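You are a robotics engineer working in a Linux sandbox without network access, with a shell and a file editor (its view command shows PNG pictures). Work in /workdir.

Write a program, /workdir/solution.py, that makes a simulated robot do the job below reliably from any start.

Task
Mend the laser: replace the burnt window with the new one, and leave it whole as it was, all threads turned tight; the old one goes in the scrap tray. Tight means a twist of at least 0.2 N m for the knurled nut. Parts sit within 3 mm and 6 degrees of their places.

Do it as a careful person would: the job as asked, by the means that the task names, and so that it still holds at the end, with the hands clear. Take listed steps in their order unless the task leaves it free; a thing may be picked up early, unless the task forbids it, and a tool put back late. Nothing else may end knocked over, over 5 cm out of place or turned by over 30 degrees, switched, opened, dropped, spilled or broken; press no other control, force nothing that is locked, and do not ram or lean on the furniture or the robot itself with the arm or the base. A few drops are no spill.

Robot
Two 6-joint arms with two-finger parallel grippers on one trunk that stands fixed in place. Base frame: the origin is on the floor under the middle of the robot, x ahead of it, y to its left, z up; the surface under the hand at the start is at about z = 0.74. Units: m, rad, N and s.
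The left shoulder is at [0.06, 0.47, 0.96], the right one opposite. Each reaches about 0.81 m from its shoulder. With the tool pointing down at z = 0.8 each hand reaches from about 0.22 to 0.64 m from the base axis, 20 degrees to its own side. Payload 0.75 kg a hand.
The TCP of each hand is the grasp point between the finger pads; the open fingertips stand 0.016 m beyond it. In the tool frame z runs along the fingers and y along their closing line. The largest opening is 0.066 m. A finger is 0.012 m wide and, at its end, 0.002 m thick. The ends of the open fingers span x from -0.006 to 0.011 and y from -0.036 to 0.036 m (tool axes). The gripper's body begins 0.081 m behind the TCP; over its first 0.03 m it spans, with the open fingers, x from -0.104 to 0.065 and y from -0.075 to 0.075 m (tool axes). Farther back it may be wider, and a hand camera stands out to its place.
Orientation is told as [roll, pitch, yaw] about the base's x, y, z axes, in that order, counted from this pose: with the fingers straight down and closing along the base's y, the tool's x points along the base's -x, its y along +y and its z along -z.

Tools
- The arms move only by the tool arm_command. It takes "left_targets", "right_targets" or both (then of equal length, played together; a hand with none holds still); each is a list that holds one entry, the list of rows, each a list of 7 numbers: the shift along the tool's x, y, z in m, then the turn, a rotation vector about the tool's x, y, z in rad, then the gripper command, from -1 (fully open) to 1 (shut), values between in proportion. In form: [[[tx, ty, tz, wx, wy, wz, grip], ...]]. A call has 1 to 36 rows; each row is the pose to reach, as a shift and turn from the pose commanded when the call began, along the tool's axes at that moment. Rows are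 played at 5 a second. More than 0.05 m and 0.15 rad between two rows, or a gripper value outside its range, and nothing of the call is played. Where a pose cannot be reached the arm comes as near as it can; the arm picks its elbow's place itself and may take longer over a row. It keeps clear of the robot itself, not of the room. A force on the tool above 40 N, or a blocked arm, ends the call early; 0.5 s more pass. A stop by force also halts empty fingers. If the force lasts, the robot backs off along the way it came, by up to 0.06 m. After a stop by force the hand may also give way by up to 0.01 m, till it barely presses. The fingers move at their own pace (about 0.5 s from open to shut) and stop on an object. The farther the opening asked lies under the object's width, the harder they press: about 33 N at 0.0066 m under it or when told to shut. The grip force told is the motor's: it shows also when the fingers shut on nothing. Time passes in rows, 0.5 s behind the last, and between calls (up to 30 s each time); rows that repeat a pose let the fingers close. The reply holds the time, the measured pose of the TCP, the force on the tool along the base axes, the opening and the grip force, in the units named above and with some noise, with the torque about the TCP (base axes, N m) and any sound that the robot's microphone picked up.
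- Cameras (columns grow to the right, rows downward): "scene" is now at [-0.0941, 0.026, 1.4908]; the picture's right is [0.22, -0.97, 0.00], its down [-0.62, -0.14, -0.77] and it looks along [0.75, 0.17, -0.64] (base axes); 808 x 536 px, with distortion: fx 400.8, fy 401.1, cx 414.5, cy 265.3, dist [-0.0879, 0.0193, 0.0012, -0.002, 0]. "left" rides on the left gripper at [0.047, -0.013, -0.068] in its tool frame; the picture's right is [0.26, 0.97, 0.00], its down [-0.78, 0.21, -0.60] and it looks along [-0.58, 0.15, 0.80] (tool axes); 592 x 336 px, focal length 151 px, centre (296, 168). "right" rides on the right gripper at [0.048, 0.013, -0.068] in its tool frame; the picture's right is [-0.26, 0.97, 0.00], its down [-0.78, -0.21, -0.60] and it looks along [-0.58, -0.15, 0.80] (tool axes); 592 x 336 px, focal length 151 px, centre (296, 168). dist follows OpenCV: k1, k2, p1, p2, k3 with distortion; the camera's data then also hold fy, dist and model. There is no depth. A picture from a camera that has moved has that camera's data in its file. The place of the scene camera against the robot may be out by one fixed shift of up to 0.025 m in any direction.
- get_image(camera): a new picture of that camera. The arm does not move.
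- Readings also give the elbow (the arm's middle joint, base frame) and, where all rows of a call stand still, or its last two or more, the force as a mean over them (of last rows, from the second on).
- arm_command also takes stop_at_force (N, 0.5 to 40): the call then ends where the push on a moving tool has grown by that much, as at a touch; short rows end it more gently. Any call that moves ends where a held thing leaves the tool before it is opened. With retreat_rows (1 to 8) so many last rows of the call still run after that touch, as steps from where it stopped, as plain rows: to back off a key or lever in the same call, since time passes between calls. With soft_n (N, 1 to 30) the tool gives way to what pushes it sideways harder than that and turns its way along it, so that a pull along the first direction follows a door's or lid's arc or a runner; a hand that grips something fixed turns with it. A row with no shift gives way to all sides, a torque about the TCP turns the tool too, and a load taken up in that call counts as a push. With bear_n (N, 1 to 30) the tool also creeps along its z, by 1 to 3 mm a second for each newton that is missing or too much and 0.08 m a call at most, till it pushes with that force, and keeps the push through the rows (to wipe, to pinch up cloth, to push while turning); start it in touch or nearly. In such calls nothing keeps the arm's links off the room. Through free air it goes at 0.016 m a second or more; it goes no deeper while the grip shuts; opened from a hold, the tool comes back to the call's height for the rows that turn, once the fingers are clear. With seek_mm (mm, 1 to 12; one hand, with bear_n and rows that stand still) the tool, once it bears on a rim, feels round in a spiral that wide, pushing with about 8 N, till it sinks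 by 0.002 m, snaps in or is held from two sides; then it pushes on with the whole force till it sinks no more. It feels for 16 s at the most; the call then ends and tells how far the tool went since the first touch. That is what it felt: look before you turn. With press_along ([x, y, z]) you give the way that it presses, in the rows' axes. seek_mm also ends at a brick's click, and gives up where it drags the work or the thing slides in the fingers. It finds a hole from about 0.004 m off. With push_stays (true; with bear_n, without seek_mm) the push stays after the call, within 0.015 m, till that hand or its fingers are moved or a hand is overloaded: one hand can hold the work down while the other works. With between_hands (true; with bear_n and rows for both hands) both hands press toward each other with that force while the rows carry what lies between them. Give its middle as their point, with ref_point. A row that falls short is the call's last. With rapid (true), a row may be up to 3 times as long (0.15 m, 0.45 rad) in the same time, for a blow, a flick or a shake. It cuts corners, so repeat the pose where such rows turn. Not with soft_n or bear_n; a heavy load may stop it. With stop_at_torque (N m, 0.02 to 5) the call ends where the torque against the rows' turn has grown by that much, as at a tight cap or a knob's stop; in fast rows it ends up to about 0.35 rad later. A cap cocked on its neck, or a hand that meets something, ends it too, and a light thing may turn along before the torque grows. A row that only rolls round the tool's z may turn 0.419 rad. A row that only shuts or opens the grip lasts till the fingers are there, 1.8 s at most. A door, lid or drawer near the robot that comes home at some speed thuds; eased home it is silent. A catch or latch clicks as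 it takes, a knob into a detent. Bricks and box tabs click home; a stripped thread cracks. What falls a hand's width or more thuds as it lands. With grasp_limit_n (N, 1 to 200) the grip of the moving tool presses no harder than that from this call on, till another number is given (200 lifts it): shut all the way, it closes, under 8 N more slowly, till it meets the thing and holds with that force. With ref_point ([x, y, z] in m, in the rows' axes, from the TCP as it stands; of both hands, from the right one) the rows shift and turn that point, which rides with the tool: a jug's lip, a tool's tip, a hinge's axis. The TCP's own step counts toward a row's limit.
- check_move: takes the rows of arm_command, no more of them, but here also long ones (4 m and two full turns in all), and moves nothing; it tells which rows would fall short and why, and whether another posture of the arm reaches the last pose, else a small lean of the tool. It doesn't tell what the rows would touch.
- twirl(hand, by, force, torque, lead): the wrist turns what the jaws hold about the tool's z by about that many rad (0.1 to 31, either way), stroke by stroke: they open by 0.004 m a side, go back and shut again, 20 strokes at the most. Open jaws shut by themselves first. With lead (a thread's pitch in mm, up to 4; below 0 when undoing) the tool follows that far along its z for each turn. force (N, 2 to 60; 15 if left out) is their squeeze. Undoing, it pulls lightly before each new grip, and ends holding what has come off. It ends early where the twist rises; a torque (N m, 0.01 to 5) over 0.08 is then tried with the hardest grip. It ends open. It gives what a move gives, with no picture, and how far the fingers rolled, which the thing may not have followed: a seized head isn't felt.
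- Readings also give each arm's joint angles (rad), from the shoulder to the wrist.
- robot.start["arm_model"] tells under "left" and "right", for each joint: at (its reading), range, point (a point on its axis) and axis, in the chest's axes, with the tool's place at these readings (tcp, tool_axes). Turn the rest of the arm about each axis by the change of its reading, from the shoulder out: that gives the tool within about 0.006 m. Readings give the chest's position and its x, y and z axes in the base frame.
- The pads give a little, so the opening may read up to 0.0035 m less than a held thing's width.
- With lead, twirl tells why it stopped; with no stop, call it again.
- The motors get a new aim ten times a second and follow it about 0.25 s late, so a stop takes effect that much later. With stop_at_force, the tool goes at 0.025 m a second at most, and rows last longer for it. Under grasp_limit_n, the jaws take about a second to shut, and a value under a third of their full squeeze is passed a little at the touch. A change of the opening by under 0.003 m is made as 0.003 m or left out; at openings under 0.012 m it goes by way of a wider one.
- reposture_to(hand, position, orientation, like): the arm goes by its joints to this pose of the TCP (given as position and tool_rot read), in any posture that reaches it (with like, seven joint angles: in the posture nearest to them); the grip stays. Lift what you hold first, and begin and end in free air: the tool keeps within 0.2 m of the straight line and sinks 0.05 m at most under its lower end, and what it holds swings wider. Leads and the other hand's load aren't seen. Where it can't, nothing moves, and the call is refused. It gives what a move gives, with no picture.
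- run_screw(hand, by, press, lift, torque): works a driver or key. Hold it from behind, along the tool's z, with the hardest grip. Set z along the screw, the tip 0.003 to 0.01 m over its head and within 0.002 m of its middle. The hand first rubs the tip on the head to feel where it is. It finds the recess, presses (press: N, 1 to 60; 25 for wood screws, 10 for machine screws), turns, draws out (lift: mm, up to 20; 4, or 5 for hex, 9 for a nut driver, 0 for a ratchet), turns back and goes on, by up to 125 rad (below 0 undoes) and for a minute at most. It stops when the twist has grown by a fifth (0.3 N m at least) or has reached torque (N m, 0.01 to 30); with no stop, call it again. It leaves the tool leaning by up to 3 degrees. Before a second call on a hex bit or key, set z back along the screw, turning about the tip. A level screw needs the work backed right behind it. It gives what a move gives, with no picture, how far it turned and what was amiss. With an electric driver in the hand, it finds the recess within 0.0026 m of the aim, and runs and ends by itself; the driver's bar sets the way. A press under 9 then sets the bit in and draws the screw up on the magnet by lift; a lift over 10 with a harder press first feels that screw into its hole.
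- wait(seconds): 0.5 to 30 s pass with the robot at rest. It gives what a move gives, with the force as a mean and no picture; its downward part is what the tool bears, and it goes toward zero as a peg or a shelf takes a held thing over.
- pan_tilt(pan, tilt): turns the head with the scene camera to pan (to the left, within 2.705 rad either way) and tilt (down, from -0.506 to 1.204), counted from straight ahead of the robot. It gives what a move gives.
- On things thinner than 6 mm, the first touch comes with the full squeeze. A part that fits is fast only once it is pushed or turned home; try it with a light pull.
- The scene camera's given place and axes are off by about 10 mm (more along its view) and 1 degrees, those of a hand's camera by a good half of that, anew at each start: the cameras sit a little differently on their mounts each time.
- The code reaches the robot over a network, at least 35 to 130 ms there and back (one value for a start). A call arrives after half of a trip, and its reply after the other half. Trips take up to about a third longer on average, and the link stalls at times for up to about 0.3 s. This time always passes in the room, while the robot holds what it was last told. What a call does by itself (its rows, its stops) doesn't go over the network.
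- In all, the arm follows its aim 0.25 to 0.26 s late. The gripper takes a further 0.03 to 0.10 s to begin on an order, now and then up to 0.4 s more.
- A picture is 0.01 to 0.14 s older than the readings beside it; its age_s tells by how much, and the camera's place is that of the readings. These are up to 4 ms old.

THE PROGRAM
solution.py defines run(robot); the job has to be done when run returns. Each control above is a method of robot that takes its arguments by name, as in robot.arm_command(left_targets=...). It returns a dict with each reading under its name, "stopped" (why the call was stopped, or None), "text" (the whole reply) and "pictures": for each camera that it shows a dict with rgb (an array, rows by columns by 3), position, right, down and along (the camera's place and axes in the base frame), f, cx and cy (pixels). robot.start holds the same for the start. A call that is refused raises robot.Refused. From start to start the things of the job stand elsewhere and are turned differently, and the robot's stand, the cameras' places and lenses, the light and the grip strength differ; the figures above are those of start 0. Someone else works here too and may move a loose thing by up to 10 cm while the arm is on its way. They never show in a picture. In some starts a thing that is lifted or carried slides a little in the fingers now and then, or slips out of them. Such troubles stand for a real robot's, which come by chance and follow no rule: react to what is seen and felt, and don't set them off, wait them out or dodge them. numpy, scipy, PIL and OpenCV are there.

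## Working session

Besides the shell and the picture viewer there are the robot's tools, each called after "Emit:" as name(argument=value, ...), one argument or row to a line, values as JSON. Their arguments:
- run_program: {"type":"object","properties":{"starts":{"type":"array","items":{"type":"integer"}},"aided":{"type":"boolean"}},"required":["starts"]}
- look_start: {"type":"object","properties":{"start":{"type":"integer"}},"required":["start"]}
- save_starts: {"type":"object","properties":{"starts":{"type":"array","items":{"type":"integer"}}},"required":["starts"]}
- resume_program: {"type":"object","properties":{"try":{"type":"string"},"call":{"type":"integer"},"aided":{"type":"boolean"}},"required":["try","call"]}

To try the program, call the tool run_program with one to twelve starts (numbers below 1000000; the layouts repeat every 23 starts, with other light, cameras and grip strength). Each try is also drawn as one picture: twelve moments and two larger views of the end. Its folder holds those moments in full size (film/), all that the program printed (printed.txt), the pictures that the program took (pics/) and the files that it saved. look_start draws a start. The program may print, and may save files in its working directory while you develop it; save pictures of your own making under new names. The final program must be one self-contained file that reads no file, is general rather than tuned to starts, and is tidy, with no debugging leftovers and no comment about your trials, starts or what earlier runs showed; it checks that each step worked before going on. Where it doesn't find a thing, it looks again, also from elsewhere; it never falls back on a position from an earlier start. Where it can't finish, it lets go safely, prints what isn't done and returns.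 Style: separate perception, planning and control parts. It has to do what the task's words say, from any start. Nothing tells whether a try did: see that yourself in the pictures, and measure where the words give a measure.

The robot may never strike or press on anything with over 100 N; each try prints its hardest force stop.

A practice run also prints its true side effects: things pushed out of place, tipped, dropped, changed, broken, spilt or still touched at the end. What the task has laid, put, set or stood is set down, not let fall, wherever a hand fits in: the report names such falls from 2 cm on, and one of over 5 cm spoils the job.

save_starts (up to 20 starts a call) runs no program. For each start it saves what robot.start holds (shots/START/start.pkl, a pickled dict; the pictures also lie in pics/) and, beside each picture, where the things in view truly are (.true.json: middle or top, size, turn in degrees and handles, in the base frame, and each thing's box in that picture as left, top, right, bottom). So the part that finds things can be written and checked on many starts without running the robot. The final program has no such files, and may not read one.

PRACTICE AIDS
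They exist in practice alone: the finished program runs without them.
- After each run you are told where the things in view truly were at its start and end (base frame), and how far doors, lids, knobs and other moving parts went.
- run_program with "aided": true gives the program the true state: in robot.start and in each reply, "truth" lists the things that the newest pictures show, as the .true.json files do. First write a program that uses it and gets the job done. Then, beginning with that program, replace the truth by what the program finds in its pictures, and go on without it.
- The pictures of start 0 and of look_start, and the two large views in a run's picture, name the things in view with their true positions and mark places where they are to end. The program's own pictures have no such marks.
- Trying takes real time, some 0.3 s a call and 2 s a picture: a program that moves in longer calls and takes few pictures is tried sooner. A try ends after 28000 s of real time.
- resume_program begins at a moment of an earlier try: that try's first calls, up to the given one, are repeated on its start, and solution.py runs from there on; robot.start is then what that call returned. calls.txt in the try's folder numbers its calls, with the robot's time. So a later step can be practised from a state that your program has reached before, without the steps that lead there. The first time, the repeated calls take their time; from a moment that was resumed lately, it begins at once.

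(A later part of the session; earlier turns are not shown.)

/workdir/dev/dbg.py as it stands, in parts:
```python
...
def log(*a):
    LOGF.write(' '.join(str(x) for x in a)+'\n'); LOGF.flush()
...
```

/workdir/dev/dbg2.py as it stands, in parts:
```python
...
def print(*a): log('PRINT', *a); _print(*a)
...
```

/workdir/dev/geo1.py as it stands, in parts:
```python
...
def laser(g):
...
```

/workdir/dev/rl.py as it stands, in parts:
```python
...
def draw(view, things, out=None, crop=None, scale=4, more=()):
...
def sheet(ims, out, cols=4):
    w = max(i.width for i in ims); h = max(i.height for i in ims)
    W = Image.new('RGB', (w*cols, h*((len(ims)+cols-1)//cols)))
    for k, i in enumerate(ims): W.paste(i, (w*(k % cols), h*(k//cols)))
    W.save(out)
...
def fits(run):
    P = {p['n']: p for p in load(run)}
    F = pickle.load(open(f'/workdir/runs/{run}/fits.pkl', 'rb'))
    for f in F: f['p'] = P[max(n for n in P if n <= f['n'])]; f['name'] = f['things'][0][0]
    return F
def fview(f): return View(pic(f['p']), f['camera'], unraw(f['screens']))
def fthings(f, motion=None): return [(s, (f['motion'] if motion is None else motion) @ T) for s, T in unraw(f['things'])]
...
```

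```bash
cd /workdir; sed -n '728,754p;826,840p' runs/055_start360/log.txt | cut -c1-220; echo; sed -n '803,816p;1052,1063p' runs/055_start356/log.txt | cut -c1-220
```

```text
#476 t875 arm l 10r [  1.5   0.5 -13.9] g1.00  p[443.   21.  884.4] r[ 3.3 15.1 93.6] F[-11.2   9.4  -2.7] T[-17. -30.   8.] w43.6 gf32.4  
#477 t876 arm l 1r [1.9 0.6 0.5] g1.00  p[444.   19.9 884.5] r[ 3.1 15.3 94. ] F[ 4.1 -3.1  1.9] T[26. 20. -9.] w43.6 gf32.6  
#478 t877 arm l 1r [-0.3  0.9  0.1] g1.00  p[443.4  19.7 883.7] r[ 3.1 15.2 93.7] F[ 7.6 -6.3  2.5] T[14. 24. -4.] w43.6 gf33.1  
#479 t878 arm l 1r [ 0.6 -1.5 -1.4] g1.00  p[443.1  19.9 883.4] r[ 3.1 15.2 93.7] F[-10.9  10.9  -4. ] T[-29. -17.  13.] w43.6 gf32.6  
#480 t879 arm l 1r [ 0.5  0.1 -0.6] g1.00  p[443.   19.8 883.5] r[ 3.2 15.2 93.7] F[-3.7  3.5 -1.6] T[16.  4. -5.] w43.6 gf32.7  
#481 t880 arm l 1r [ 0.4  0.  -0.1] g1.00  p[443.   19.8 883.5] r[ 3.2 15.2 93.7] F[-3.5  2.6 -1. ] T[18.  7. -7.] w43.6 gf33.0  
#482 t881 arm l 1r [ 0.4  0.  -0.3] g1.00  p[443.   19.7 883.4] r[ 3.2 15.2 93.7] F[-3.4  4.2 -0.8] T[14.  1. -1.] w43.6 gf32.6  
#483 t882 arm l 1r [ 0.3  0.  -0.3] g1.00  p[443.1  19.6 883.5] r[ 3.2 15.2 93.7] F[-16.4  15.6  -4.9] T[-14. -27.   6.] w43.6 gf32.8  
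#484 t882 arm l 1r [-0.3  0.6 -0.2] g1.00  p[443.1  19.6 883.6] r[ 3.2 15.2 93.7] F[-7.9  8.1 -2.6] T[ -4. -17.   0.] w43.6 gf32.6  
#485 t883 arm l 1r [ 0.9 -0.6 -0.3] g1.00  p[443.1  19.5 884.1] r[ 3.2 15.2 93.7] F[-17.2  17.2  -6.1] T[-24. -28.   1.] w43.6 gf32.9  
  settle False 8 [ 0.3 -0.7  1. ] [-0.4 -0.3  0.1] st 0.570
#486 t885 arm l 7r [-2.9  0.6  9.4] g1.00  p[444.7  19.6 882.5] r[ 2.9 15.4 93.8] F[ 4.1 -1.4  5. ] T[ 34.  34. -10.] w43.6 gf32.9  
#487 t886 arm l 2r [-1.7  1.3  6.1] g1.00  p[444.   19.7 875.3] r[ 2.8 15.6 93.9] F[ 4.8 -3.2  3.9] T[31. 27. -8.] w43.6 gf33.0  
#488 image left
   fit 0.73 104 [-0.1 -0.2  0. ] [0.  0.  0.2]
  held [442.4  17.3 859.9] [-0.1 -0.3 -0.1] in [ 1.7  0.  20.4] []
#489 t888 arm l 6r [ 0.7 -1.2  3. ] g1.00  p[443.1  19.9 861.9] r[ 3.9 14.8 94.1] F[-12.4  13.4  -4.6] T[-23. -19.  14.] w43.6 gf33.0  
#490 t890 arm l 6r [-2.1 -0.5  7.1] g1.00  p[444.5  19.2 860.8] r[ 3.3 15.  93.8] F[ 7.9 -4.2  3.5] T[31. 29. -7.] w43.6 gf32.8  
#491 t892 arm l 6r [-2.6 -0.2  8.1] g1.00  p[444.6  19.3 853.3] r[ 3.  15.5 94. ] F[ 7.9 -6.1  4.3] T[54. 13. -7.] w43.6 gf32.9  
#492 image left
   fit 0.77 104 [-0.3  0.1 -0.2] [-0.  -0.1 -0.3]
  held [442.9  16.9 837.6] [-0.2 -0.  -0.2] in [ 1.7  0.  20.8] []
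#493 t894 arm l 6r [-0.2 -2.2  3.3] g1.00  p[444.8  19.1 853.1] r[ 2.8 15.6 93.8] F[-10.3  12.6   4.8] T[-40. -25.   4.] w43.6 gf32.8  
  touch 4.3 1
!! TROUBLE in put_on: the air jet block does not go down to its seat
PRINT Could not yet put on the air jet block: the air jet block does not go down to its seat.
#494 t895 arm l 1r [0. 0. 0.] g1.00  p[444.8  19.1 853. ] r[ 2.8 15.5 93.8] F[-10.5  13.    3.3] T[-40. -29.   9.] w43.6 gf32.7  
#539 t953 arm l 7r [-3.5  0.1  9. ] g1.00  p[442.8  21.3 874.6] r[ 3.7 17.5 93.7] F[ 4.  -4.1  4. ] T[ 27.  17. -11.] w43.4 gf32.5  
#540 t954 arm l 2r [-1.   0.8  5.2] g1.00  p[442.6  21.3 869.8] r[ 3.6 17.6 93.7] F[ 6.2 -4.8  3.8] T[ 23.  16. -11.] w43.4 gf32.3  
#541 image left
   fit 0.83 105 [ 0.7  0.  -0. ] [ 0.1  0.  -0. ]
  held [440.7  18.3 857. ] [ 0.6 -0.1 -0.2] in [ 1.4 -0.2 20.4] []
#542 t957 arm l 9r [ 0.  -5.   5.3] g1.00  p[443.4  21.  853.2] r[ 4.4 17.4 94. ] F[-4.5  4.6 -1. ] T[ -8. -28.  11.] w43.4 gf32.6  
#543 t960 arm l 10r [-1.6  2.4  6.8] g1.00  p[443.8  19.8 852.5] r[ 3.9 18.1 93.5] F[ 7.6 -5.1  5.5] T[ 30. -13.  -1.] w43.4 gf31.9  
#544 image left
   fit 0.74 105 [ 0.1 -0.1  0. ] [0.1 0.1 0.2]
  held [441.8  16.7 840. ] [ 0.2  0.  -0.5] in [ 1.3 -0.2 20.1] []
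#545 t963 arm l 10r [-4.4 -2.9 10. ] g1.00  p[445.   19.  852.1] r[ 4.1 18.8 93.7] F[-11.3  11.5   8.7] T[-52. -39.  11.] w43.4 gf32.5  
  touch 6.6 1
!! TROUBLE in put_on: the air jet block does not go down to its seat
PRINT Could not yet put on the air jet block: the air jet block does not go down to its seat.
#546 t963 arm l 1r [0. 0. 0.] g1.00  p[445.   19.  852.2] r[ 4.  18.8 93.7] F[-11.6  12.1   8.5] T[-51. -15.  10.] w43.4 gf32.4  

#508 image left
   fit 0.75 95 [ 2.1 -0.2  0.3] [-0.   0.4  0.1]
  held [442.8  13.6 859.4] [ 1.7 -0.6  1.2] in [ 1.8 -0.1 19.5] []
#509 t925 arm l 6r [-2.5 -3.4  5. ] g1.00  p[446.8  22.8 867.6] r[ 5.3 22.6 94.8] F[ 6.2 -8.7 -1. ] T[7. 6. 1.] w43.5 gf33.0  
#510 t926 arm l 6r [-1.5  1.1  7.8] g1.00  p[447.   23.  864.4] r[ 5.1 23.  94.6] F[ 2.4 -3.7  1.3] T[ 19.  29. -13.] w43.5 gf33.0  
#511 t929 arm l 10r [-3.1 -2.3  5.4] g1.00  p[447.1  22.7 856.6] r[ 5.4 22.5 94.8] F[-3.8  1.4 -1.8] T[-12. -17.  33.] w43.5 gf33.1  
#512 image left
   fit 0.79 94 [-0.2 -0.   0.1] [ 0.1 -0.2  0. ]
  held [443.7  13.  838.9] [-0.2 -0.   1.4] in [ 1.9 -0.2 19.6] []
#513 t931 arm l 6r [-5.  -0.2  8. ] g1.00  p[447.2  22.6 854.8] r[ 5.2 22.8 94.5] F[-1.5 -1.2  4.1] T[  8. -20.  15.] w43.5 gf32.7  
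  touch 4.0 1
!! TROUBLE in put_on: the air jet block does not go down to its seat
PRINT Could not yet put on the air jet block: the air jet block does not go down to its seat.
#514 t932 arm l 1r [0. 0. 0.] g1.00  p[447.2  22.6 854.8] r[ 5.2 22.9 94.5] F[ 5.6 -6.8  6.6] T[25. 15.  1.] w43.5 gf32.7  
   fit 0.78 90 [ 0.4 -0.4  0. ] [0.  0.1 0. ]
  held [442.6  12.9 860.8] [ 0.1 -0.1  1.1] in [ 4.3 -0.  20.6] []
#634 t1134 arm l 7r [-2.5 -1.1  8.4] g1.00  p[446.   24.2 870.5] r[ 4.2 18.7 94.8] F[ 8.4 -9.7  0.9] T[33. 22. -8.] w43.5 gf32.9  
#635 t1137 arm l 9r [-1.1 -1.2  5.9] g1.00  p[446.3  24.  862.9] r[ 5.  18.6 95. ] F[-11.4  10.5  -4. ] T[-26. -21.  12.] w43.5 gf32.5  
#636 t1138 arm l 6r [-4.3  0.1  9.4] g1.00  p[446.8  23.5 855.6] r[ 4.3 19.  94.8] F[ 11.3 -11.1   2.2] T[ 51.  16. -10.] w43.5 gf32.8  
#637 image left
   fit 0.76 89 [ 1.  -0.   0.3] [ 0.1  0.1 -0.1]
  held [444.2  12.  838.2] [ 0.3 -0.5  1.4] in [ 4.2 -0.1 20.6] []
#638 t1140 arm l 6r [-3.  -0.2  6.8] g1.00  p[447.3  23.5 854.7] r[ 4.3 20.2 94.7] F[ 11.1 -10.6   9.6] T[42. -1. -1.] w43.5 gf33.1  
  touch 4.3 1
!! TROUBLE in put_on: the air jet block does not go down to its seat
PRINT Could not yet put on the air jet block: the air jet block does not go down to its seat.
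```

```bash
cd /workdir; grep -n "sight\|STEP\|touch\|fit 0" runs/055_start360/log.txt | awk -F: '$1>500 && $1<930' | cut -c1-170
```

```text
502:  touch -0.8 2
506:   fit 0.86 114 [ 0.  -0.5  0.1] [-0.4  0.7 -0.5]
510:== STEP put the burnt window into the scrap tray t=672 real=525
516:   fit 0.73 388 [-0.3  0.2 -0.1] [-0.1  1.5 -0.7]
517:  sight True twist [ 0.7 -3.2 -3.4] offset [-0.8  0.3  0. ]
521:   fit 0.74 285 [0.3 0.1 0.1] [ 0.1 -1.7  0.4]
522:  sight True twist [ 0.4 -3.2 -3.5] offset [-0.9  2.  -0.4]
531:   fit 0.71 102 [ 0.3 -0.2 -0.1] [ 0.1 -0.1  0.2]
540:   fit 0.77 102 [-0.2 -0.4  0.1] [-0.1 -0.  -0.2]
551:   fit 0.73 101 [-0.7  0.1  0.1] [-0.1 -0.1  0.8]
553:   fit 0.86 45 [ 0.1 -0.1  1.9] [ 2.  -8.9 -7.1]
557:   fit 0.76 101 [ 1.1  0.  -0.1] [ 0.2 -0.2  0. ]
563:  touch -0.1 2
567:   fit 0.75 114 [-0.5 -0.4 -0.2] [ 1.1 -0.2  1.2]
572:== STEP put on the new window t=741 real=586
579:   fit 0.77 114 [-0.2 -0.  -1.3] [ 4.1  2.3 -2.2]
584:   fit 0.79 114 [ 0.3 -0.4  0. ] [-0.3 -1.1  0.2]
595:   fit 0.75 104 [ 0.4 -0.   0.3] [-0.  -0.3  0.4]
603:   fit 0.78 104 [-0.1 -0.1  0. ] [-0.   0.  -0.1]
608:   fit 0.77 104 [-0.1 -0.1 -0. ] [ 0. -0.  0.]
610:   fit 0.72 102 [-0.2 -0.5  0. ] [-0.8 -0.1 -0.7]
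611:  sight True twist [ 0.5 -2.7 -3.5] offset [-0.2  2.1  0.3]
616:   fit 0.76 104 [ 0.  -0.1 -0. ] [0.  0.  0.1]
618:   fit 0.71 69 [ 0.  -0.1 -0.1] [-0.4  0.  -0. ]
619:  sight True twist [ 0.5 -2.6 -3.5] offset [0.2 2.1 0.3]
624:   fit 0.74 104 [-0.  -0.1  0. ] [0.  0.  0.1]
626:   fit 0.77 43 [ 0. -0. -0.] [ 0.   0.1 -0. ]
627:  sight True twist [ 0.5 -2.6 -3.5] offset [0.2 2.  0.3]
636:   fit 0.74 104 [ 0.1 -0.   0. ] [-0.  -0.  -0.1]
643:   fit 0.68 104 [-0.1  0.1  0.1] [0.1 0.  0.2]
647:  touch 0.7 2
652:   fit 0.73 294 [ 0.1  0.4 -0.1] [0.8 0.7 0.9]
653:  sight True twist [ 0.4 -3.  -3.4] offset [-0.6  1.3 -0.6]
654:   fit 0.66 114 [-0.3  0.2 -0.1] [ 0.4 -0.3 -0.2]
658:== STEP put on the air jet block t=814 real=647
667:   fit 0.84 144 [-0.4 -1.5  0.2] [0.9 0.5 0.6]
672:   fit 0.84 114 [0.5 0.3 0. ] [-0.  -0.8 -1.4]
680:   fit 0.81 103 [0.3 0.3 0. ] [-0.1 -0.4  0.1]
688:   fit 0.84 103 [-0.1 -0.  -0.1] [0.1 0.1 0.1]
693:   fit 0.84 103 [ 0.1 -0.   0. ] [-0. -0. -0.]
695:   fit 0.80 124 [ 0.6 -0.2  0.1] [ 1.4 -3.  -4.5]
696:  sight True twist [-0.2 -2.8 -3.5] offset [-2.   4.4  3.8]
701:   fit 0.85 104 [-0.1  0.  -0. ] [0.  0.  0.1]
703:   fit 0.66 84 [-0.1  0.1 -0.1] [-0.2 -0.3  0.1]
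704:  sight True twist [-0.1 -2.9 -3.4] offset [-1.8  4.7  3.8]
710:   fit 0.80 103 [ 0.1 -0.   0. ] [-0.1  0.  -0.1]
712:   fit 0.78 32 [-0.  0. -0.] [-0.3 -0.1 -0. ]
713:  sight True twist [-0.1 -2.9 -3.4] offset [-1.6  4.8  3.8]
726:   fit 0.78 104 [ 1.  -0.1  0.2] [-0.   0.2  0.1]
742:   fit 0.73 104 [-0.1 -0.2  0. ] [0.  0.  0.2]
748:   fit 0.77 104 [-0.3  0.1 -0.2] [-0.  -0.1 -0.3]
751:  touch 4.3 1
762:   fit 0.77 103 [-0.2 -0.1  0.1] [0.1 0.  0.2]
772:   fit 0.86 103 [ 0.1 -0.1 -0. ] [ 0.  0. -0.]
777:   fit 0.85 103 [ 0. -0. -0.] [ 0.  -0.1 -0. ]
779:   fit 0.87 121 [-0.3 -0.2 -0.1] [ 0.6  0.9 -2.6]
780:  sight True twist [ 0.2 -2.7 -3.3] offset [-2.2  3.8  6.4]
787:   fit 0.86 103 [ 0.2 -0.1 -0. ] [-0.  0.  0.]
789:   fit 0.67 80 [-0.   0.3 -0. ] [ 0.  -0.5  0.2]
790:  sight True twist [ 0.2 -2.9 -3.3] offset [-2.2  4.4  6.2]
795:   fit 0.80 103 [-0.  -0.1  0.1] [-0.   0.   0.1]
797:   fit 0.64 43 [ 0.  0. -0.] [-0.4  0.  -0. ]
798:  sight True twist [ 0.2 -3.  -3.3] offset [-1.8  4.4  6.2]
813:   fit 0.75 106 [ 1.8 -0.2  0.3] [0.  0.4 0.1]
829:   fit 0.83 105 [ 0.7  0.  -0. ] [ 0.1  0.  -0. ]
834:   fit 0.74 105 [ 0.1 -0.1  0. ] [0.1 0.1 0.2]
837:  touch 6.6 1
847:   fit 0.82 107 [ 0.5 -0.3  0. ] [-0.   0.2  0.1]
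857:   fit 0.85 106 [-0.1 -0.  -0. ] [ 0.1  0.  -0. ]
862:   fit 0.84 106 [-0.  -0.2  0. ] [0.  0.  0.1]
864:   fit 0.83 116 [-0.3 -0.1 -0.2] [ 0.8 -0.3 -0.5]
865:  sight True twist [ 0.6 -2.9 -3.1] offset [-2.6  4.7  6.7]
876:   fit 0.86 106 [ 0.1 -0.1 -0. ] [ 0.  0. -0.]
878:   fit 0.65 75 [0.1 0.1 0. ] [-0. -0.  0.]
879:  sight True twist [ 0.4 -3.  -3.1] offset [-2.6  4.7  6.7]
885:   fit 0.81 107 [ 0.2 -0.2  0.1] [-0.  0.  0.]
887:   fit 0.64 40 [-0.  0. -0.] [-0.7 -0.1 -0. ]
888:  sight True twist [ 0.4 -3.  -3.1] offset [-1.9  4.7  6.7]
903:   fit 0.77 107 [ 1.8 -0.   0.1] [-0.   0.5  0. ]
919:   fit 0.79 106 [ 0.8  0.1 -0.1] [0.2 0.1 0.2]
923:   fit 0.77 107 [ 0.5 -0.3 -0. ] [-0.2  0.2  0.2]
926:  touch 7.1 1
```

```bash
cd /workdir; cat dev/rl.py
```

```text
"""offline replay helpers: exec with the current model"""
import glob, pickle, zlib, base64, json, os
from PIL import Image, ImageDraw
src = ''.join(open(f).read() for f in sorted(glob.glob('/workdir/dev/src/*.py')))
exec(src)
np.set_printoptions(precision=2, suppress=True, linewidth=200)
def load(run):
    P = pickle.load(open(f'/workdir/runs/{run}/pics.pkl', 'rb'))
    files = [f for f in sorted(glob.glob(f'/workdir/runs/{run}/pics/*.png'), key=lambda f: int(os.path.basename(f).split('_')[0])) if not os.path.basename(f).startswith('000')]
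    files = files[len(files)-len(P):] if len(files) > len(P) else files
    for p, f in zip(P, files): p['file'] = f
    return P
def pic(p):
    return dict(p['pic'], rgb=np.array(Image.open(p['file']).convert('RGB')))
def state(run, n):
    fs = sorted(glob.glob(f'/workdir/runs/{run}/state*.py'), key=lambda f: int(f.split('_')[-1][:-3]))
    f = [f for f in fs if int(f.split('_')[-1][:-3]) >= n] or fs[-1:]
    d = {}; exec(open(f[0]).read(), d)
    return pickle.loads(zlib.decompress(base64.b64decode(d['STATE'])))
def reading(p):
    s = p['cam']
    return pose(p['read'][s+'_position'], Rotation.from_euler('xyz', p['read'][s+'_tool_rot']).as_matrix() @ TOOL_DOWN)
def draw(view, things, out=None, crop=None, scale=4, more=()):
    im = Image.fromarray(view.rgb); im = im.resize((im.width*scale, im.height*scale), Image.BICUBIC); d = ImageDraw.Draw(im)
    for th, col in [(things, (0, 255, 0))] + [(m, (255, 0, 0)) for m in more]:
        for x, y in (view.project(view.marks(th)[0]) + 0.5) * scale: d.ellipse((x-1, y-1, x+1, y+1), fill=col)
    if crop == 'auto':
        at = view.project(view.marks(things)[0]); c = (at.min(0)+at.max(0))/2; h = max((at.max(0)-at.min(0)).max()/2+12, 40)
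        crop = (*(c-h), *(c+h)); im = im.crop([int(v*scale) for v in crop]).resize((400, 400), Image.BICUBIC)
    elif crop: im = im.crop([v*scale for v in crop])
    if out: im.save(out)
    return im
def sheet(ims, out, cols=4):
    w = max(i.width for i in ims); h = max(i.height for i in ims)
    W = Image.new('RGB', (w*cols, h*((len(ims)+cols-1)//cols)))
    for k, i in enumerate(ims): W.paste(i, (w*(k % cols), h*(k//cols)))
    W.save(out)
def unraw(things):
    out = []
    for sh, T in things:
        if isinstance(sh, str): sh = getattr(globals()[sh], 'shape', globals()[sh])
        else:
            hs = []
            for c, pl in sh:
                h = Hull.__new__(Hull); h.corners, h.planes = c, pl; hs.append(h)
            sh = hs
        out.append((sh, T))
    return out
def fits(run):
    P = {p['n']: p for p in load(run)}
    F = pickle.load(open(f'/workdir/runs/{run}/fits.pkl', 'rb'))
    for f in F: f['p'] = P[max(n for n in P if n <= f['n'])]; f['name'] = f['things'][0][0]
    return F
def fview(f): return View(pic(f['p']), f['camera'], unraw(f['screens']))
def fthings(f, motion=None): return [(s, (f['motion'] if motion is None else motion) @ T) for s, T in unraw(f['things'])]
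def refit(f): return Fit(fview(f), unraw(f['things']), f['pivot'], f['doubt'], f['tries'])
def show(fs, out='/tmp/a.png', cols=4):
    ims = []
    for f in fs:
        im = draw(fview(f), fthings(f), crop='auto'); ImageDraw.Draw(im).text((3, 3), f"{f['n']} {f['name']} {f['score']:.2f}", fill=(255, 255, 0)); ims.append(im)
    sheet(ims, out, cols)
```

```bash
cd /workdir; cat > /tmp/a.py <<'EOF'
exec(open('/workdir/dev/rl.py').read())
F = fits('055_start360')
S = [f for f in F if f['name']=='BODY']
for f in S[-16:]: print(f['n'], round(f['score'],2), len(f['things']))
ims=[]
for f in [f for f in S if f['n'] in (S[-14]['n'],)]: pass
sel=[f for f in S if 440<f['n']<510]
for f in sel[:4]:
    v=fview(f)
    im=draw(v, fthings(f), scale=3, more=[fthings(f,np.eye(4))], crop=(130,20,470,330)); ImageDraw.Draw(im).text((3,3), str(f['n']), fill=(255,255,0)); ims.append(im)
sheet(ims,'/tmp/a.png',2)
EOF
python3 /tmp/a.py
```

```text
417 0.72 1
419 0.71 1
421 0.77 1
438 0.73 1
460 0.8 2
462 0.66 2
465 0.78 2
510 0.87 2
514 0.67 2
516 0.64 2
561 0.83 2
569 0.65 2
572 0.64 2
617 0.8 2
626 0.58 2
628 0.3 2
```

View /tmp/a.png

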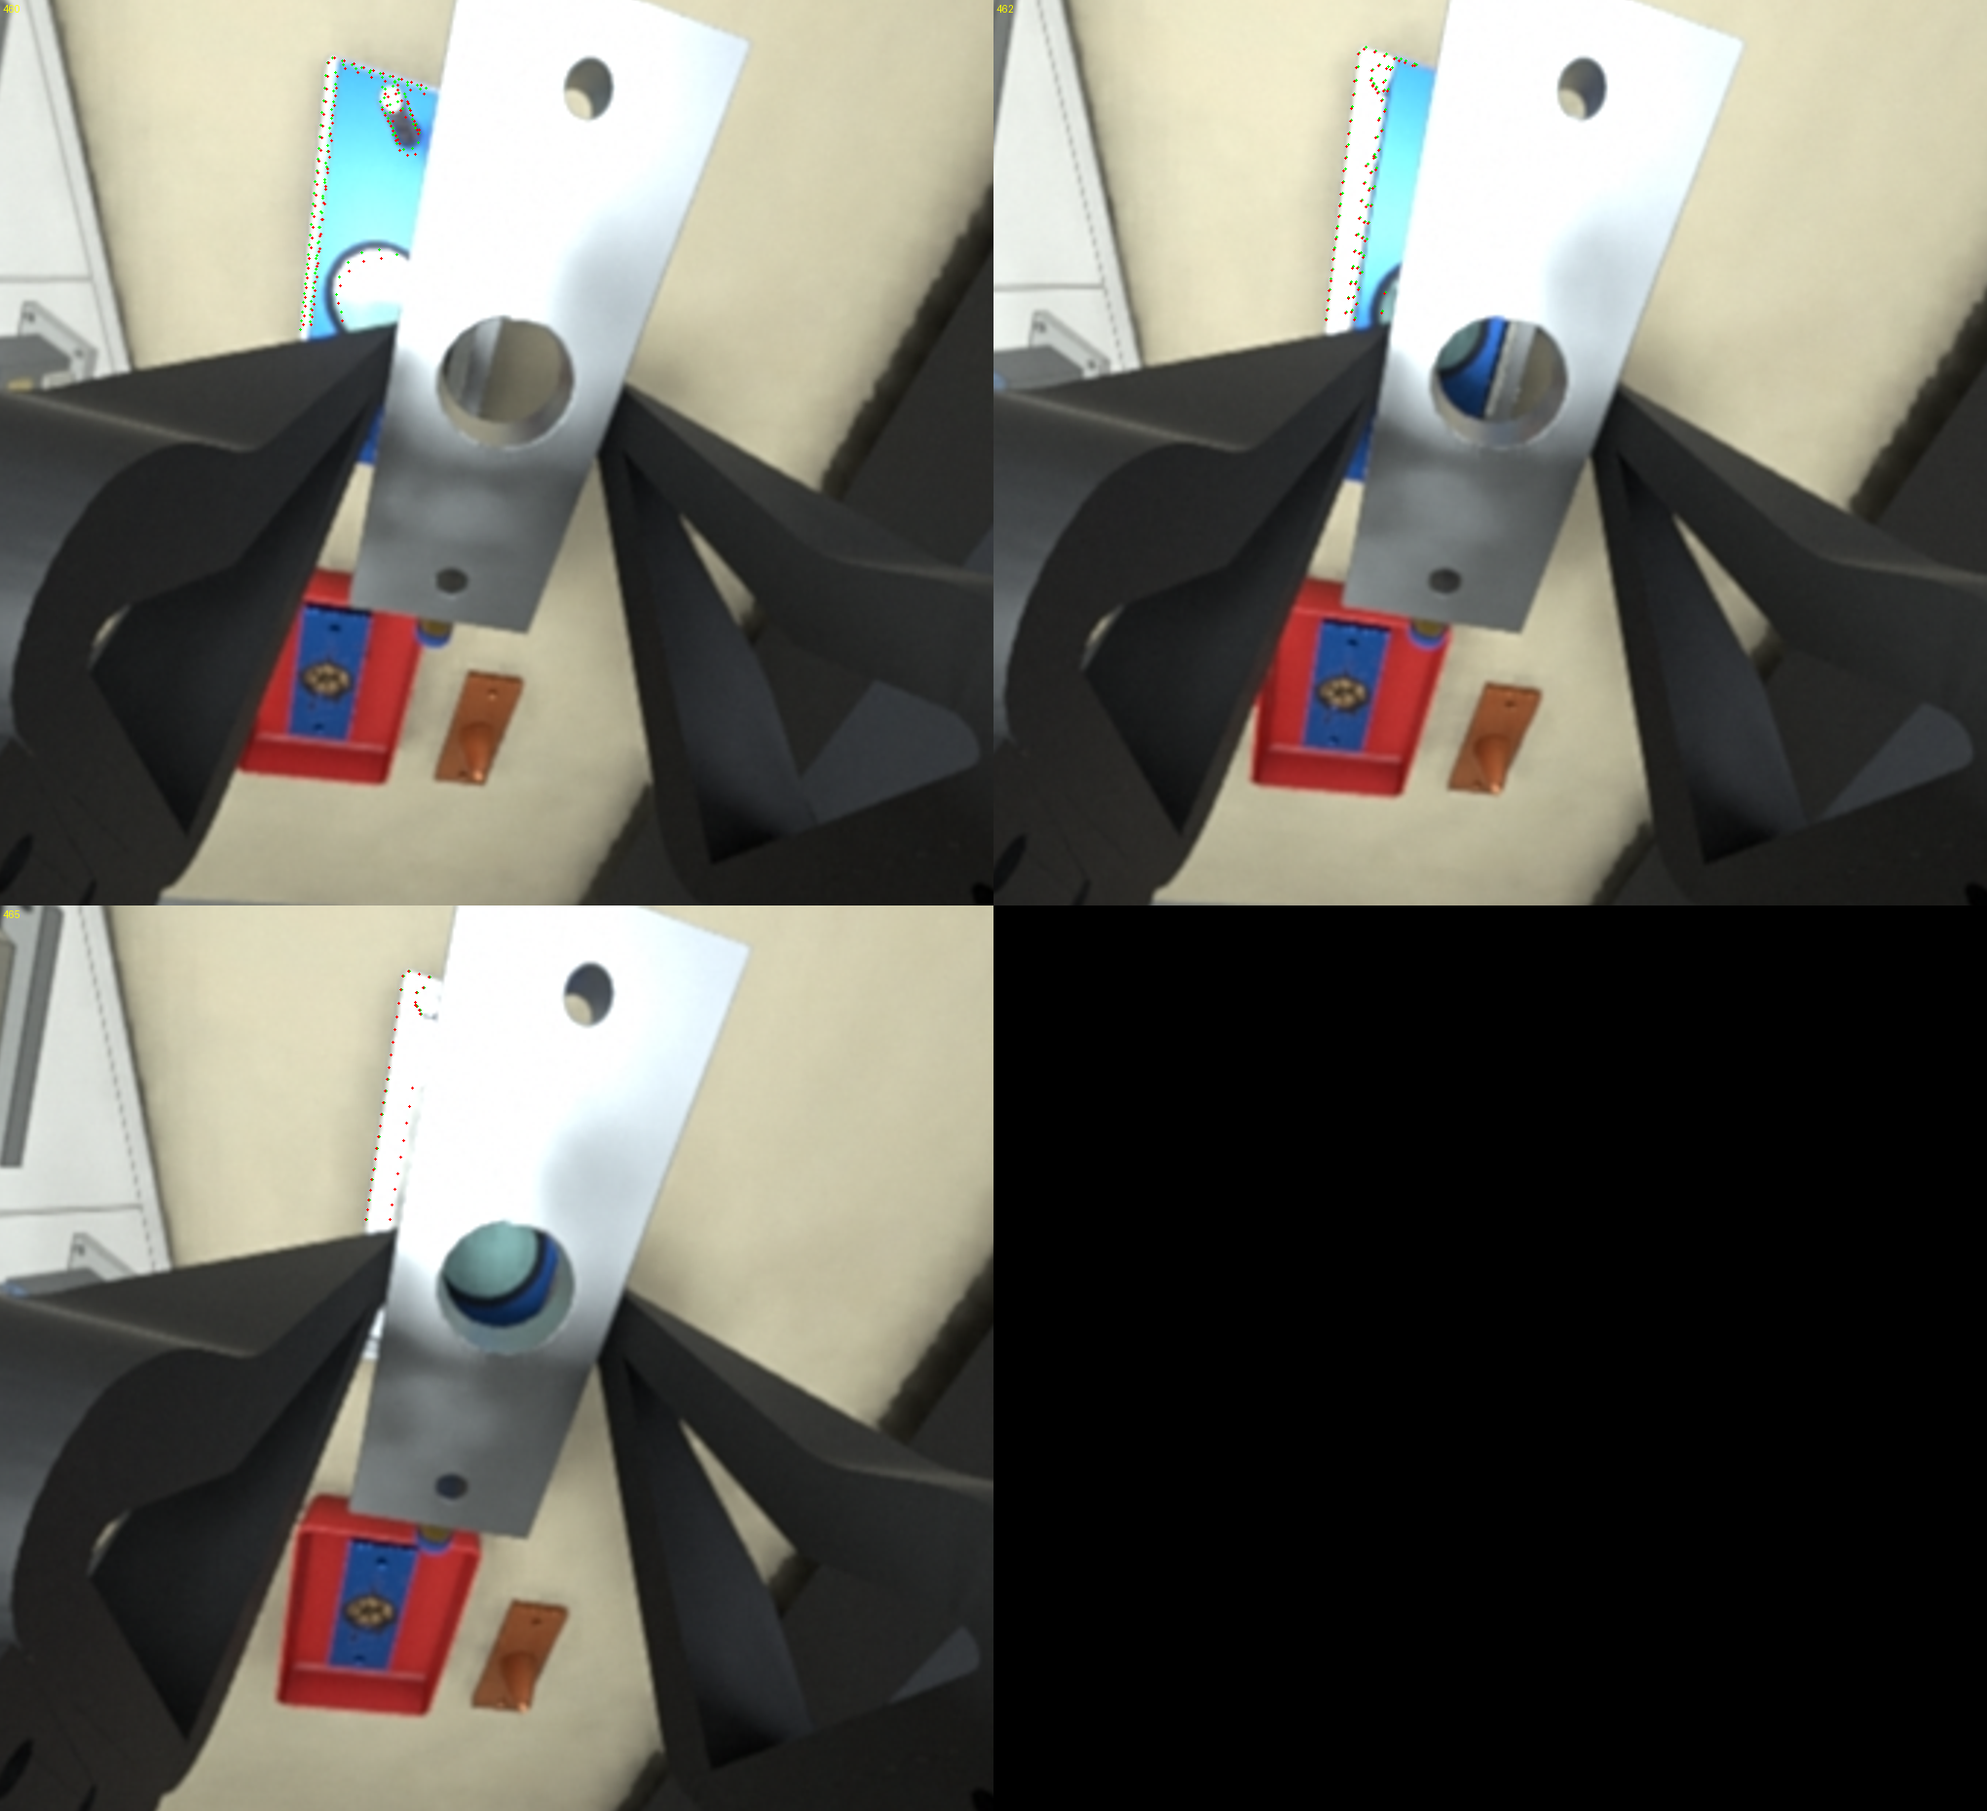

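```bash
cd /workdir; cat > /tmp/b.py <<'EOF'
import re,glob,numpy as np,pickle,zlib,base64
np.set_printoptions(precision=1,suppress=True,linewidth=200)
def vec(s): return np.array([float(x) for x in s.split()])
rows=[]
for f in sorted(glob.glob('/workdir/runs/05[235]_*/log.txt')):
    run=f.split('/')[-2]
    sf=sorted(glob.glob(f'/workdir/runs/{run}/state*.py'))
    if not sf: continue
    d={}; exec(open(sf[0]).read(),d); laser=pickle.loads(zlib.decompress(base64.b64decode(d['STATE'])))['laser'][:3,3]*1000
    L=open(f).read().split('\n'); off={}; side='l'; step=None
    for l in L:
        m=re.match(r'#\d+ t\d+ \w+ (\w)',l)
        if m: side=m.group(1)
        m=re.match(r'#\d+ image (\w)',l)
        if m and m.group(1)!='s': side=m.group(1)
        if l.startswith('== STEP'):
            step=l[8:].split(' t=')[0]; seq=[]; before=dict(off); held=None; picked=False; done=False; nheld=0
        m=re.match(r'  sight True twist \[(.*?)\] offset \[(.*?)\]',l)
        if m:
            off[side]=vec(m.group(2))
            if step and picked: seq.append(off[side])
            elif step: before=dict(off)
        if l.startswith('= pick'): picked=True; nheld=0
        m=re.match(r'  held \[(.*?)\]',l)
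        if m: held=vec(m.group(1)); nheld+=1
        m=re.match(r'  touch (\S+)',l)
        if m and step and step.startswith('put on') and seq and not done and held is not None and np.linalg.norm(held[:2]-laser[:2])<6:
            done=True
            e=np.r_[held[:2]-laser[:2],float(m.group(1))]
            e0=e-(seq[-1]-before[side])
            rows.append((run,step[11:],e,e0,nheld-6))
for k in ('new window','air jet block','nozzle'):
    R=[r for r in rows if r[1]==k]
    print(k,len(R))
    E=np.array([r[2] for r in R]);E0=np.array([r[3] for r in R])
    print(' after  mean',E.mean(0),'sd',E.std(0),'max',abs(E).max(0)); print(' before mean',E0.mean(0),'sd',E0.std(0),'max',abs(E0).max(0),' misses',[r[4] for r in R])
    if k=='air jet block':
        for r in R: print('   ',r[0],r[2],r[3],r[4])
EOF
python3 /tmp/b.py
```

```text
new window 26
 after  mean [ 0.2 -0.3  0.7] sd [0.7 0.7 0.8] max [1.8 1.6 2.4]
 before mean [ 0.2 -0.6  0.1] sd [0.6 1.1 0.5] max [1.3 5.  1.5]  misses [0, 0, 0, 0, 0, 1, 0, 0, 0, 0, 0, 0, 1, 0, 1, 0, 0, 1, 0, 0, 0, 0, 0, 1, 1, 0]
air jet block 25
 after  mean [-0.4  0.2  0.4] sd [0.6 0.7 1.7] max [1.6 1.5 4.3]
 before mean [ 0.6 -0.9 -0.3] sd [0.9 0.9 1.2] max [2.4 3.3 3.4]  misses [0, 6, 0, 0, 0, 0, 2, 0, 0, 1, 3, 1, 0, 0, 0, 0, 1, 1, 1, 0, 0, 1, 1, 0, 2]
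    052_start335 [ 0.2 -1.4  0.6] [ 0.6 -1.9  0.3] 0
    052_start336 [-1.6  1.1 -3.5] [-2.  -2.6 -2.1] 6
    052_start337 [-0.6  0.6 -0.5] [-0.4 -0.5 -0.2] 0
    052_start338 [-0.3  0.1 -1.4] [ 0.6 -0.5  0. ] 0
    052_start339 [-0.5 -0.5  1.2] [ 0.7 -1.3  0.6] 0
    052_start340 [-0.2 -0.7  0.2] [ 0.9 -1.6 -0.3] 0
    052_start341 [-1.2  0.7  1. ] [-0.2 -0.7  0.2] 2
    052_start342 [0.6 0.3 1.9] [ 1.3 -0.8 -0.4] 0
    052_start343 [-1.   0.6  1.1] [-0.9  0.7  0.3] 0
    052_start346 [-0.9  0.5  0.5] [ 0.3 -0.4  0.1] 1
    053_start348 [-0.7 -0.   0.8] [ 0.8 -1.9  0.4] 3
    053_start349 [-0.9  0.9  0.1] [ 0.9 -1.5  0.9] 1
    053_start350 [-0.4 -0.8 -0.3] [ 0.2 -3.3 -2.2] 0
    053_start352 [-0.8  0.6  1.3] [ 0.2 -0.6  0.8] 0
    055_start353 [-1.2 -0.5 -1.3] [ 0.3  0.3 -3.4] 0
    055_start354 [ 0.9 -1.  -0.8] [ 1.  -0.8 -0.5] 0
    055_start355 [-0.6  0.6 -0.1] [ 0.2 -0.7 -1.1] 1
    055_start356 [-0.3 -0.7  4. ] [2.4 0.4 1.7] 1
    055_start357 [0.1 1.2 1.3] [ 1.7 -0.8  0.2] 1
    055_start358 [ 0.2 -0.   1.6] [ 1.4 -1.6  0.4] 0
    055_start359 [-0.7  0.5 -1.5] [ 1.5 -0.9 -3.3] 0
    055_start360 [0.3 1.5 4.3] [ 1.3 -2.  -0.1] 1
    055_start361 [-0.7 -0.1 -1.4] [ 0.3  0.2 -0.7] 1
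    055_start363 [-0.   1.   2.4] [ 1.1 -0.4  0.9] 0
    055_start364 [-1.   0.  -0.6] [-0.4 -0.5 -0.1] 2
nozzle 22
 after  mean [-0.3  0.1  0.4] sd [0.7 0.8 0.5] max [1.5 1.7 1.2]
 before mean [0.1 0.  0.1] sd [1.  0.8 0.5] max [1.7 1.9 1.1]  misses [0, 1, 0, 0, 1, 0, 0, 0, 1, 0, 0, 0, 0, 0, 0, 1, 0, 1, 1, 0, 2, 1]
```

```bash
cd /workdir; cat > /tmp/c.py <<'EOF'
import re,glob,numpy as np,sys
def vec(s): return np.array([float(x) for x in s.split()])
for run in sys.argv[1:]:
    L=open(f'/workdir/runs/{run}/log.txt').read().split('\n'); side='l'; out={'l':[], 'r':[]}; cnt=0
    for l in L:
        m=re.match(r'#\d+ image (\w)',l)
        if m and m.group(1)!='s': side=m.group(1)
        m=re.match(r'   fit (\S+) (\d+)',l)
        if m: cnt=int(m.group(2))
        if l.startswith('== STEP'):
            for s in out: out[s].append('|'+''.join(w[0] for w in l[8:].split(' t=')[0].split() if w!='the'))
        m=re.match(r'  sight True twist \[(.*?)\] offset \[(.*?)\]',l)
        if m: out[side].append(f'{vec(m.group(2))[2]:.1f}({cnt})')
        m=re.match(r'  touch (\S+)',l)
        if m: out[side].append(f'T{m.group(1)}')
    print(run,' '.join(out['l']))
EOF
python3 /tmp/c.py 055_start353 055_start356 055_start359 055_start360 055_start363 052_start336 053_start350 | cut -c1-900
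```

```text
055_start353 1.2(728) 0.3(555) |lnwr |toln -0.0(567) -0.5(527) T0.1 |torn 0.7(370) 0.9(348) T1.4 |ton 3.1(383) 2.3(350) T1.7 |toajb 3.6(333) 3.1(275) T0.7 |pbwist 2.9(394) 2.2(311) T1.3 |ponw 2.9(122) 3.0(84) 3.0(55) T0.3 2.8(282) |poajb -0.5(220) 1.3(141) 1.6(100) 1.6(55) T-1.3 2.9(251) |pon 2.4(107) 2.7(74) 2.7(55) T0.8 3.3(235) |slnt -0.1(275) 0.1(234) 0.2(227) T-0.3 0.7(226) 0.1(491) |srnt 0.7(395) 1.0(377) 0.9(358) T0.0 1.3(356) 1.1(580) |lbwist
055_start356 -0.1(479) -2.1(486) |lnwr |toln -2.4(544) -2.0(482) T-0.5 |torn |ton -2.4(360) -3.2(325) T-0.8 |toajb -3.0(317) -2.5(281) T-0.7 |pbwist -2.1(385) -2.9(272) T0.9 |ponw -1.3(89) -1.6(62) -1.6(26) T1.6 -2.2(274) |poajb 0.3(85) -0.1(75) 0.1(31) T4.0 0.2(81) 0.2(63) 0.0(39) T0.6 1.2(99) 1.5(72) 1.4(27) T1.8 1.1(99) 1.4(71) 1.3(27) T4.3 0.7(80) 0.8(69) 0.7(33) T5.6
055_start359 -0.7(478) -0.4(525) |lnwr |toln -0.4(580) -0.6(527) T-0.6 |torn 0.3(287) -0.5(301) T-0.5 |ton -0.1(361) 0.1(321) T-0.1 |toajb 0.5(322) 0.7(281) T-0.1 |pbwist 0.7(404) 0.1(330) T-0.3 |ponw 1.2(96) 1.2(62) 1.2(22) T0.9 0.8(296) |poajb -3.1(143) -1.6(91) -1.3(72) -1.3(22) T-1.5 -0.1(209) |pon 0.4(64) 0.6(44) 0.7(28) T0.4 0.7(209) |slnt -1.2(243) -0.6(210) -0.7(189) T-0.3 -0.1(191) -0.2(287) |srnt T-2.7 1.3(82) -3.2(148) -2.6(17) T-5.9 -0.4(330) -0.2(348) 0.5(329) T1.4 0.1(316) -1.3(594) |lbwist
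055_start360 -0.0(756) -1.3(514) |lnwr |toln -1.7(529) -1.7(500) T-0.7 |torn |ton -0.6(375) -1.0(326) T-0.5 |toajb -0.7(321) -0.6(276) T-0.8 |pbwist 0.0(388) -0.4(285) T-0.1 |ponw 0.3(102) 0.3(69) 0.3(43) T0.7 -0.6(294) |poajb 3.8(124) 3.8(84) 3.8(32) T4.3 6.4(121) 6.2(80) 6.2(43) T6.6 6.7(116) 6.7(75) 6.7(40) T7.1 7.8(103) 7.6(79)
055_start363 -0.1(766) -0.1(542) |lnwr |toln -0.2(521) -1.1(481) T-0.6 |torn |ton -0.7(407) -0.6(323) T0.1 |toajb -0.3(343) -0.0(274) T-0.9 |pbwist 0.2(411) 0.5(341) T1.3 |ponw 2.2(116) 2.2(78) 2.2(47) T2.2 0.6(301) |poajb 1.9(134) 2.0(92) 2.1(45) T2.4 -0.3(231) |pon -0.1(79) -0.1(68) -0.1(53) T0.5 1.4(253) |slnt -1.6(130) -1.4(340) -1.0(304) -0.8(284) T-0.5 -0.5(269) -0.9(453) |srnt |lbwist
052_start336 0.2(492) -0.6(531) |lnwr |toln -1.0(546) -0.8(523) T0.2 |torn -1.4(305) 0.0(305) T0.6 |ton -0.2(359) -0.3(329) T-0.1 |toajb 0.2(324) 0.2(272) T-0.6 |pbwist -0.3(403) 0.1(325) T-0.6 |ponw 0.6(99) 0.7(66) 0.6(48) T0.9 0.2(297) 0.8(297) 1.1(352) 0.8(325) T1.3 0.8(100) 0.7(68) 0.7(32) T1.1 0.1(297) 0.5(297) |poajb -1.9(167) -3.0(121) -2.8(86) -2.8(32) -3.5(117) -3.3(85) -3.3(42) T-3.5 -1.2(227) |pon 0.2(86) 0.3(53) 0.3(44) T0.4 0.6(237) |slnt -1.8(253) -1.5(206) -1.5(200) T4.5 -1.4(193) T4.3 -1.0(193) T-0.1 -0.7(221) -1.0(436) |srnt 0.7(126) -0.1(164) -0.5(399) -1.1(338) -0.9(330) T0.5 -0.8(314) 0.6(543) |lbwist
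053_start350 -1.8(628) -2.2(530) |lnwr |toln -2.4(541) -2.6(507) T-1.0 |torn 3.1(302) -2.3(330) T-1.1 |ton -3.3(397) -3.7(281) T-0.4 -2.5(229) -3.1(385) -3.3(317) T-1.5 |toajb -2.9(335) -2.9(278) T-1.0 |pbwist -2.6(406) -2.9(340) T-1.8 |ponw -1.7(104) -2.0(67) -2.1(24) T1.2 -2.9(299) |poajb -4.8(159) -2.8(97) -2.9(77) T-0.3 -3.6(240) |pon T0.3 T1.2 -2.8(79) -2.9(46) -2.8(24) T0.6 -2.9(226) |slnt -1.8(263) -2.3(243) -2.1(237) T-0.6 -1.7(240) -2.8(477) |srnt -2.3(416) -1.4(378) -1.5(375) T1.3 -1.6(346) -1.6(498) |lbwist
```

```bash
cd /workdir; cat > /tmp/a.py <<'EOF'
exec(open('/workdir/dev/rl.py').read())
F = fits('055_start360')
sel=[f for f in F if f['name']=='BLOCK' and f['n']>595]
print([(f['n'],round(f['score'],2)) for f in sel])
ims=[]
for f in sel[1:8]:
    v=fview(f)
    im=draw(v, fthings(f), scale=2, crop=(190,0,440,270)); ImageDraw.Draw(im).text((3,3), f"{f['n']} {f['score']:.2f}", fill=(255,0,0)); ims.append(im)
sheet(ims[:6],'/tmp/a.png',3)
F = fits('055_start356')
sel=[f for f in F if f['name']=='TRAY' and f['p']['cam']=='left']
print([(f['n'],round(f['score'],2)) for f in sel])
ims=[]
for f in sel[:4]:
    v=fview(f)
    im=draw(v, fthings(f), scale=2, crop=(130,0,470,300), more=[fthings(f,np.eye(4))]); ImageDraw.Draw(im).text((3,3), f"{f['n']} {f['score']:.2f}", fill=(255,0,0)); ims.append(im)
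sheet(ims,'/tmp/b.png',2)
EOF
python3 /tmp/a.py; sed -n '568,626p' runs/055_start356/log.txt | grep -v "^#.*arm" | cut -c1-150
```

```text
[(597, np.float64(0.79)), (599, np.float64(0.77)), (607, np.float64(0.82)), (615, np.float64(0.84)), (617, np.float64(0.71)), (626, np.float64(0.49)), (626, np.float64(0.52)), (626, np.float64(0.49)), (628, np.float64(0.43)), (628, np.float64(0.45)), (628, np.float64(0.43)), (640, np.float64(0.24)), (640, np.float64(0.35)), (640, np.float64(0.24)), (643, np.float64(0.21)), (643, np.float64(0.26)), (643, np.float64(0.21)), (650, np.float64(0.22)), (650, np.float64(0.21)), (650, np.float64(0.22)), (653, np.float64(0.14)), (653, np.float64(0.35)), (653, np.float64(0.14))]
[(388, np.float64(0.23)), (396, np.float64(0.41)), (404, np.float64(0.33)), (412, np.float64(0.85))]
#388 image left
   fit 0.70 93 [0. 0. 0.] [0.  0.1 0. ]
  held [443.1 288.4 804.8] [-0.3 -0.9  0.7] in [ 1.8  0.  20.9] []
   fit 0.23 37 [-0.1  0.  -1.3] [ 8.8 -8.5 -0.8]
!! TROUBLE in _find: the scrap tray is not where it was
PRINT Could not yet put the burnt window into the scrap tray: the scrap tray is not where it was.
-- RECOVER state07_389
#393 image scene
   fit 0.63 150 [-1.7  0.3 -0.1] [-8.4  0.5 -2.8]
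= search scrap tray [441.6 288.1 740. ] [ 0.   0.  -0.1] []
#396 image left
   fit 0.70 93 [0.1 0.1 0.1] [-0.  -0.2  0.3]
  held [441.9 287.8 798.8] [-0.2 -0.  -0.2] in [ 2.1  0.  20.6] []
   fit 0.41 36 [ 0.  -0.  -0.2] [ 9.2 -5.4 -3. ]
!! TROUBLE in _find: the scrap tray is not where it was
PRINT Could not yet put the burnt window into the scrap tray: the scrap tray is not where it was.
-- RECOVER state07_397
#401 image scene
   fit 0.60 150 [-0.6  1.3  0.9] [-9.   1.1 -1.5]
= search scrap tray [440.7 288.9 740. ] [0.  0.  0.9] []
#404 image left
   fit 0.72 93 [-0.   0.1 -0.1] [0.1 0.  0. ]
  held [440.7 288.9 797. ] [-0.2  0.2  0.8] in [ 2.1 -0.  20.6] []
   fit 0.33 32 [-0.1 -0.  -1.5] [ 9.4 -7.3 -1.8]
!! TROUBLE in _find: the scrap tray is not where it was
PRINT Could not yet put the burnt window into the scrap tray: the scrap tray is not where it was.
-- RECOVER state07_405
#409 image scene
   fit 0.63 150 [-1.8  0.5  0.1] [-8.3  0.5 -2.7]
= search scrap tray [441.6 288.1 740. ] [0.  0.  0.1] []
#412 image left
   fit 0.72 95 [0.  0.1 0.1] [-0.2  0.1 -3.4]
  held [441.9 289.  795.3] [0.  0.2 0.2] in [ 1.2  0.2 23.8] []
   fit 0.85 30 [-0.1 -0.   1.5] [10.5 -5.2 -4.5]
  found [452.1 282.8 735.5] [-0.1 -0.   1.6] []
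#414 image left
   fit 0.71 95 [ 0.9  0.1 -0.2] [ 0.2 -0.1  0.5]
  held [451.7 282.5 774.9] [0.8 0.  1.6] in [ 1.3 -0.  23.4] []
```

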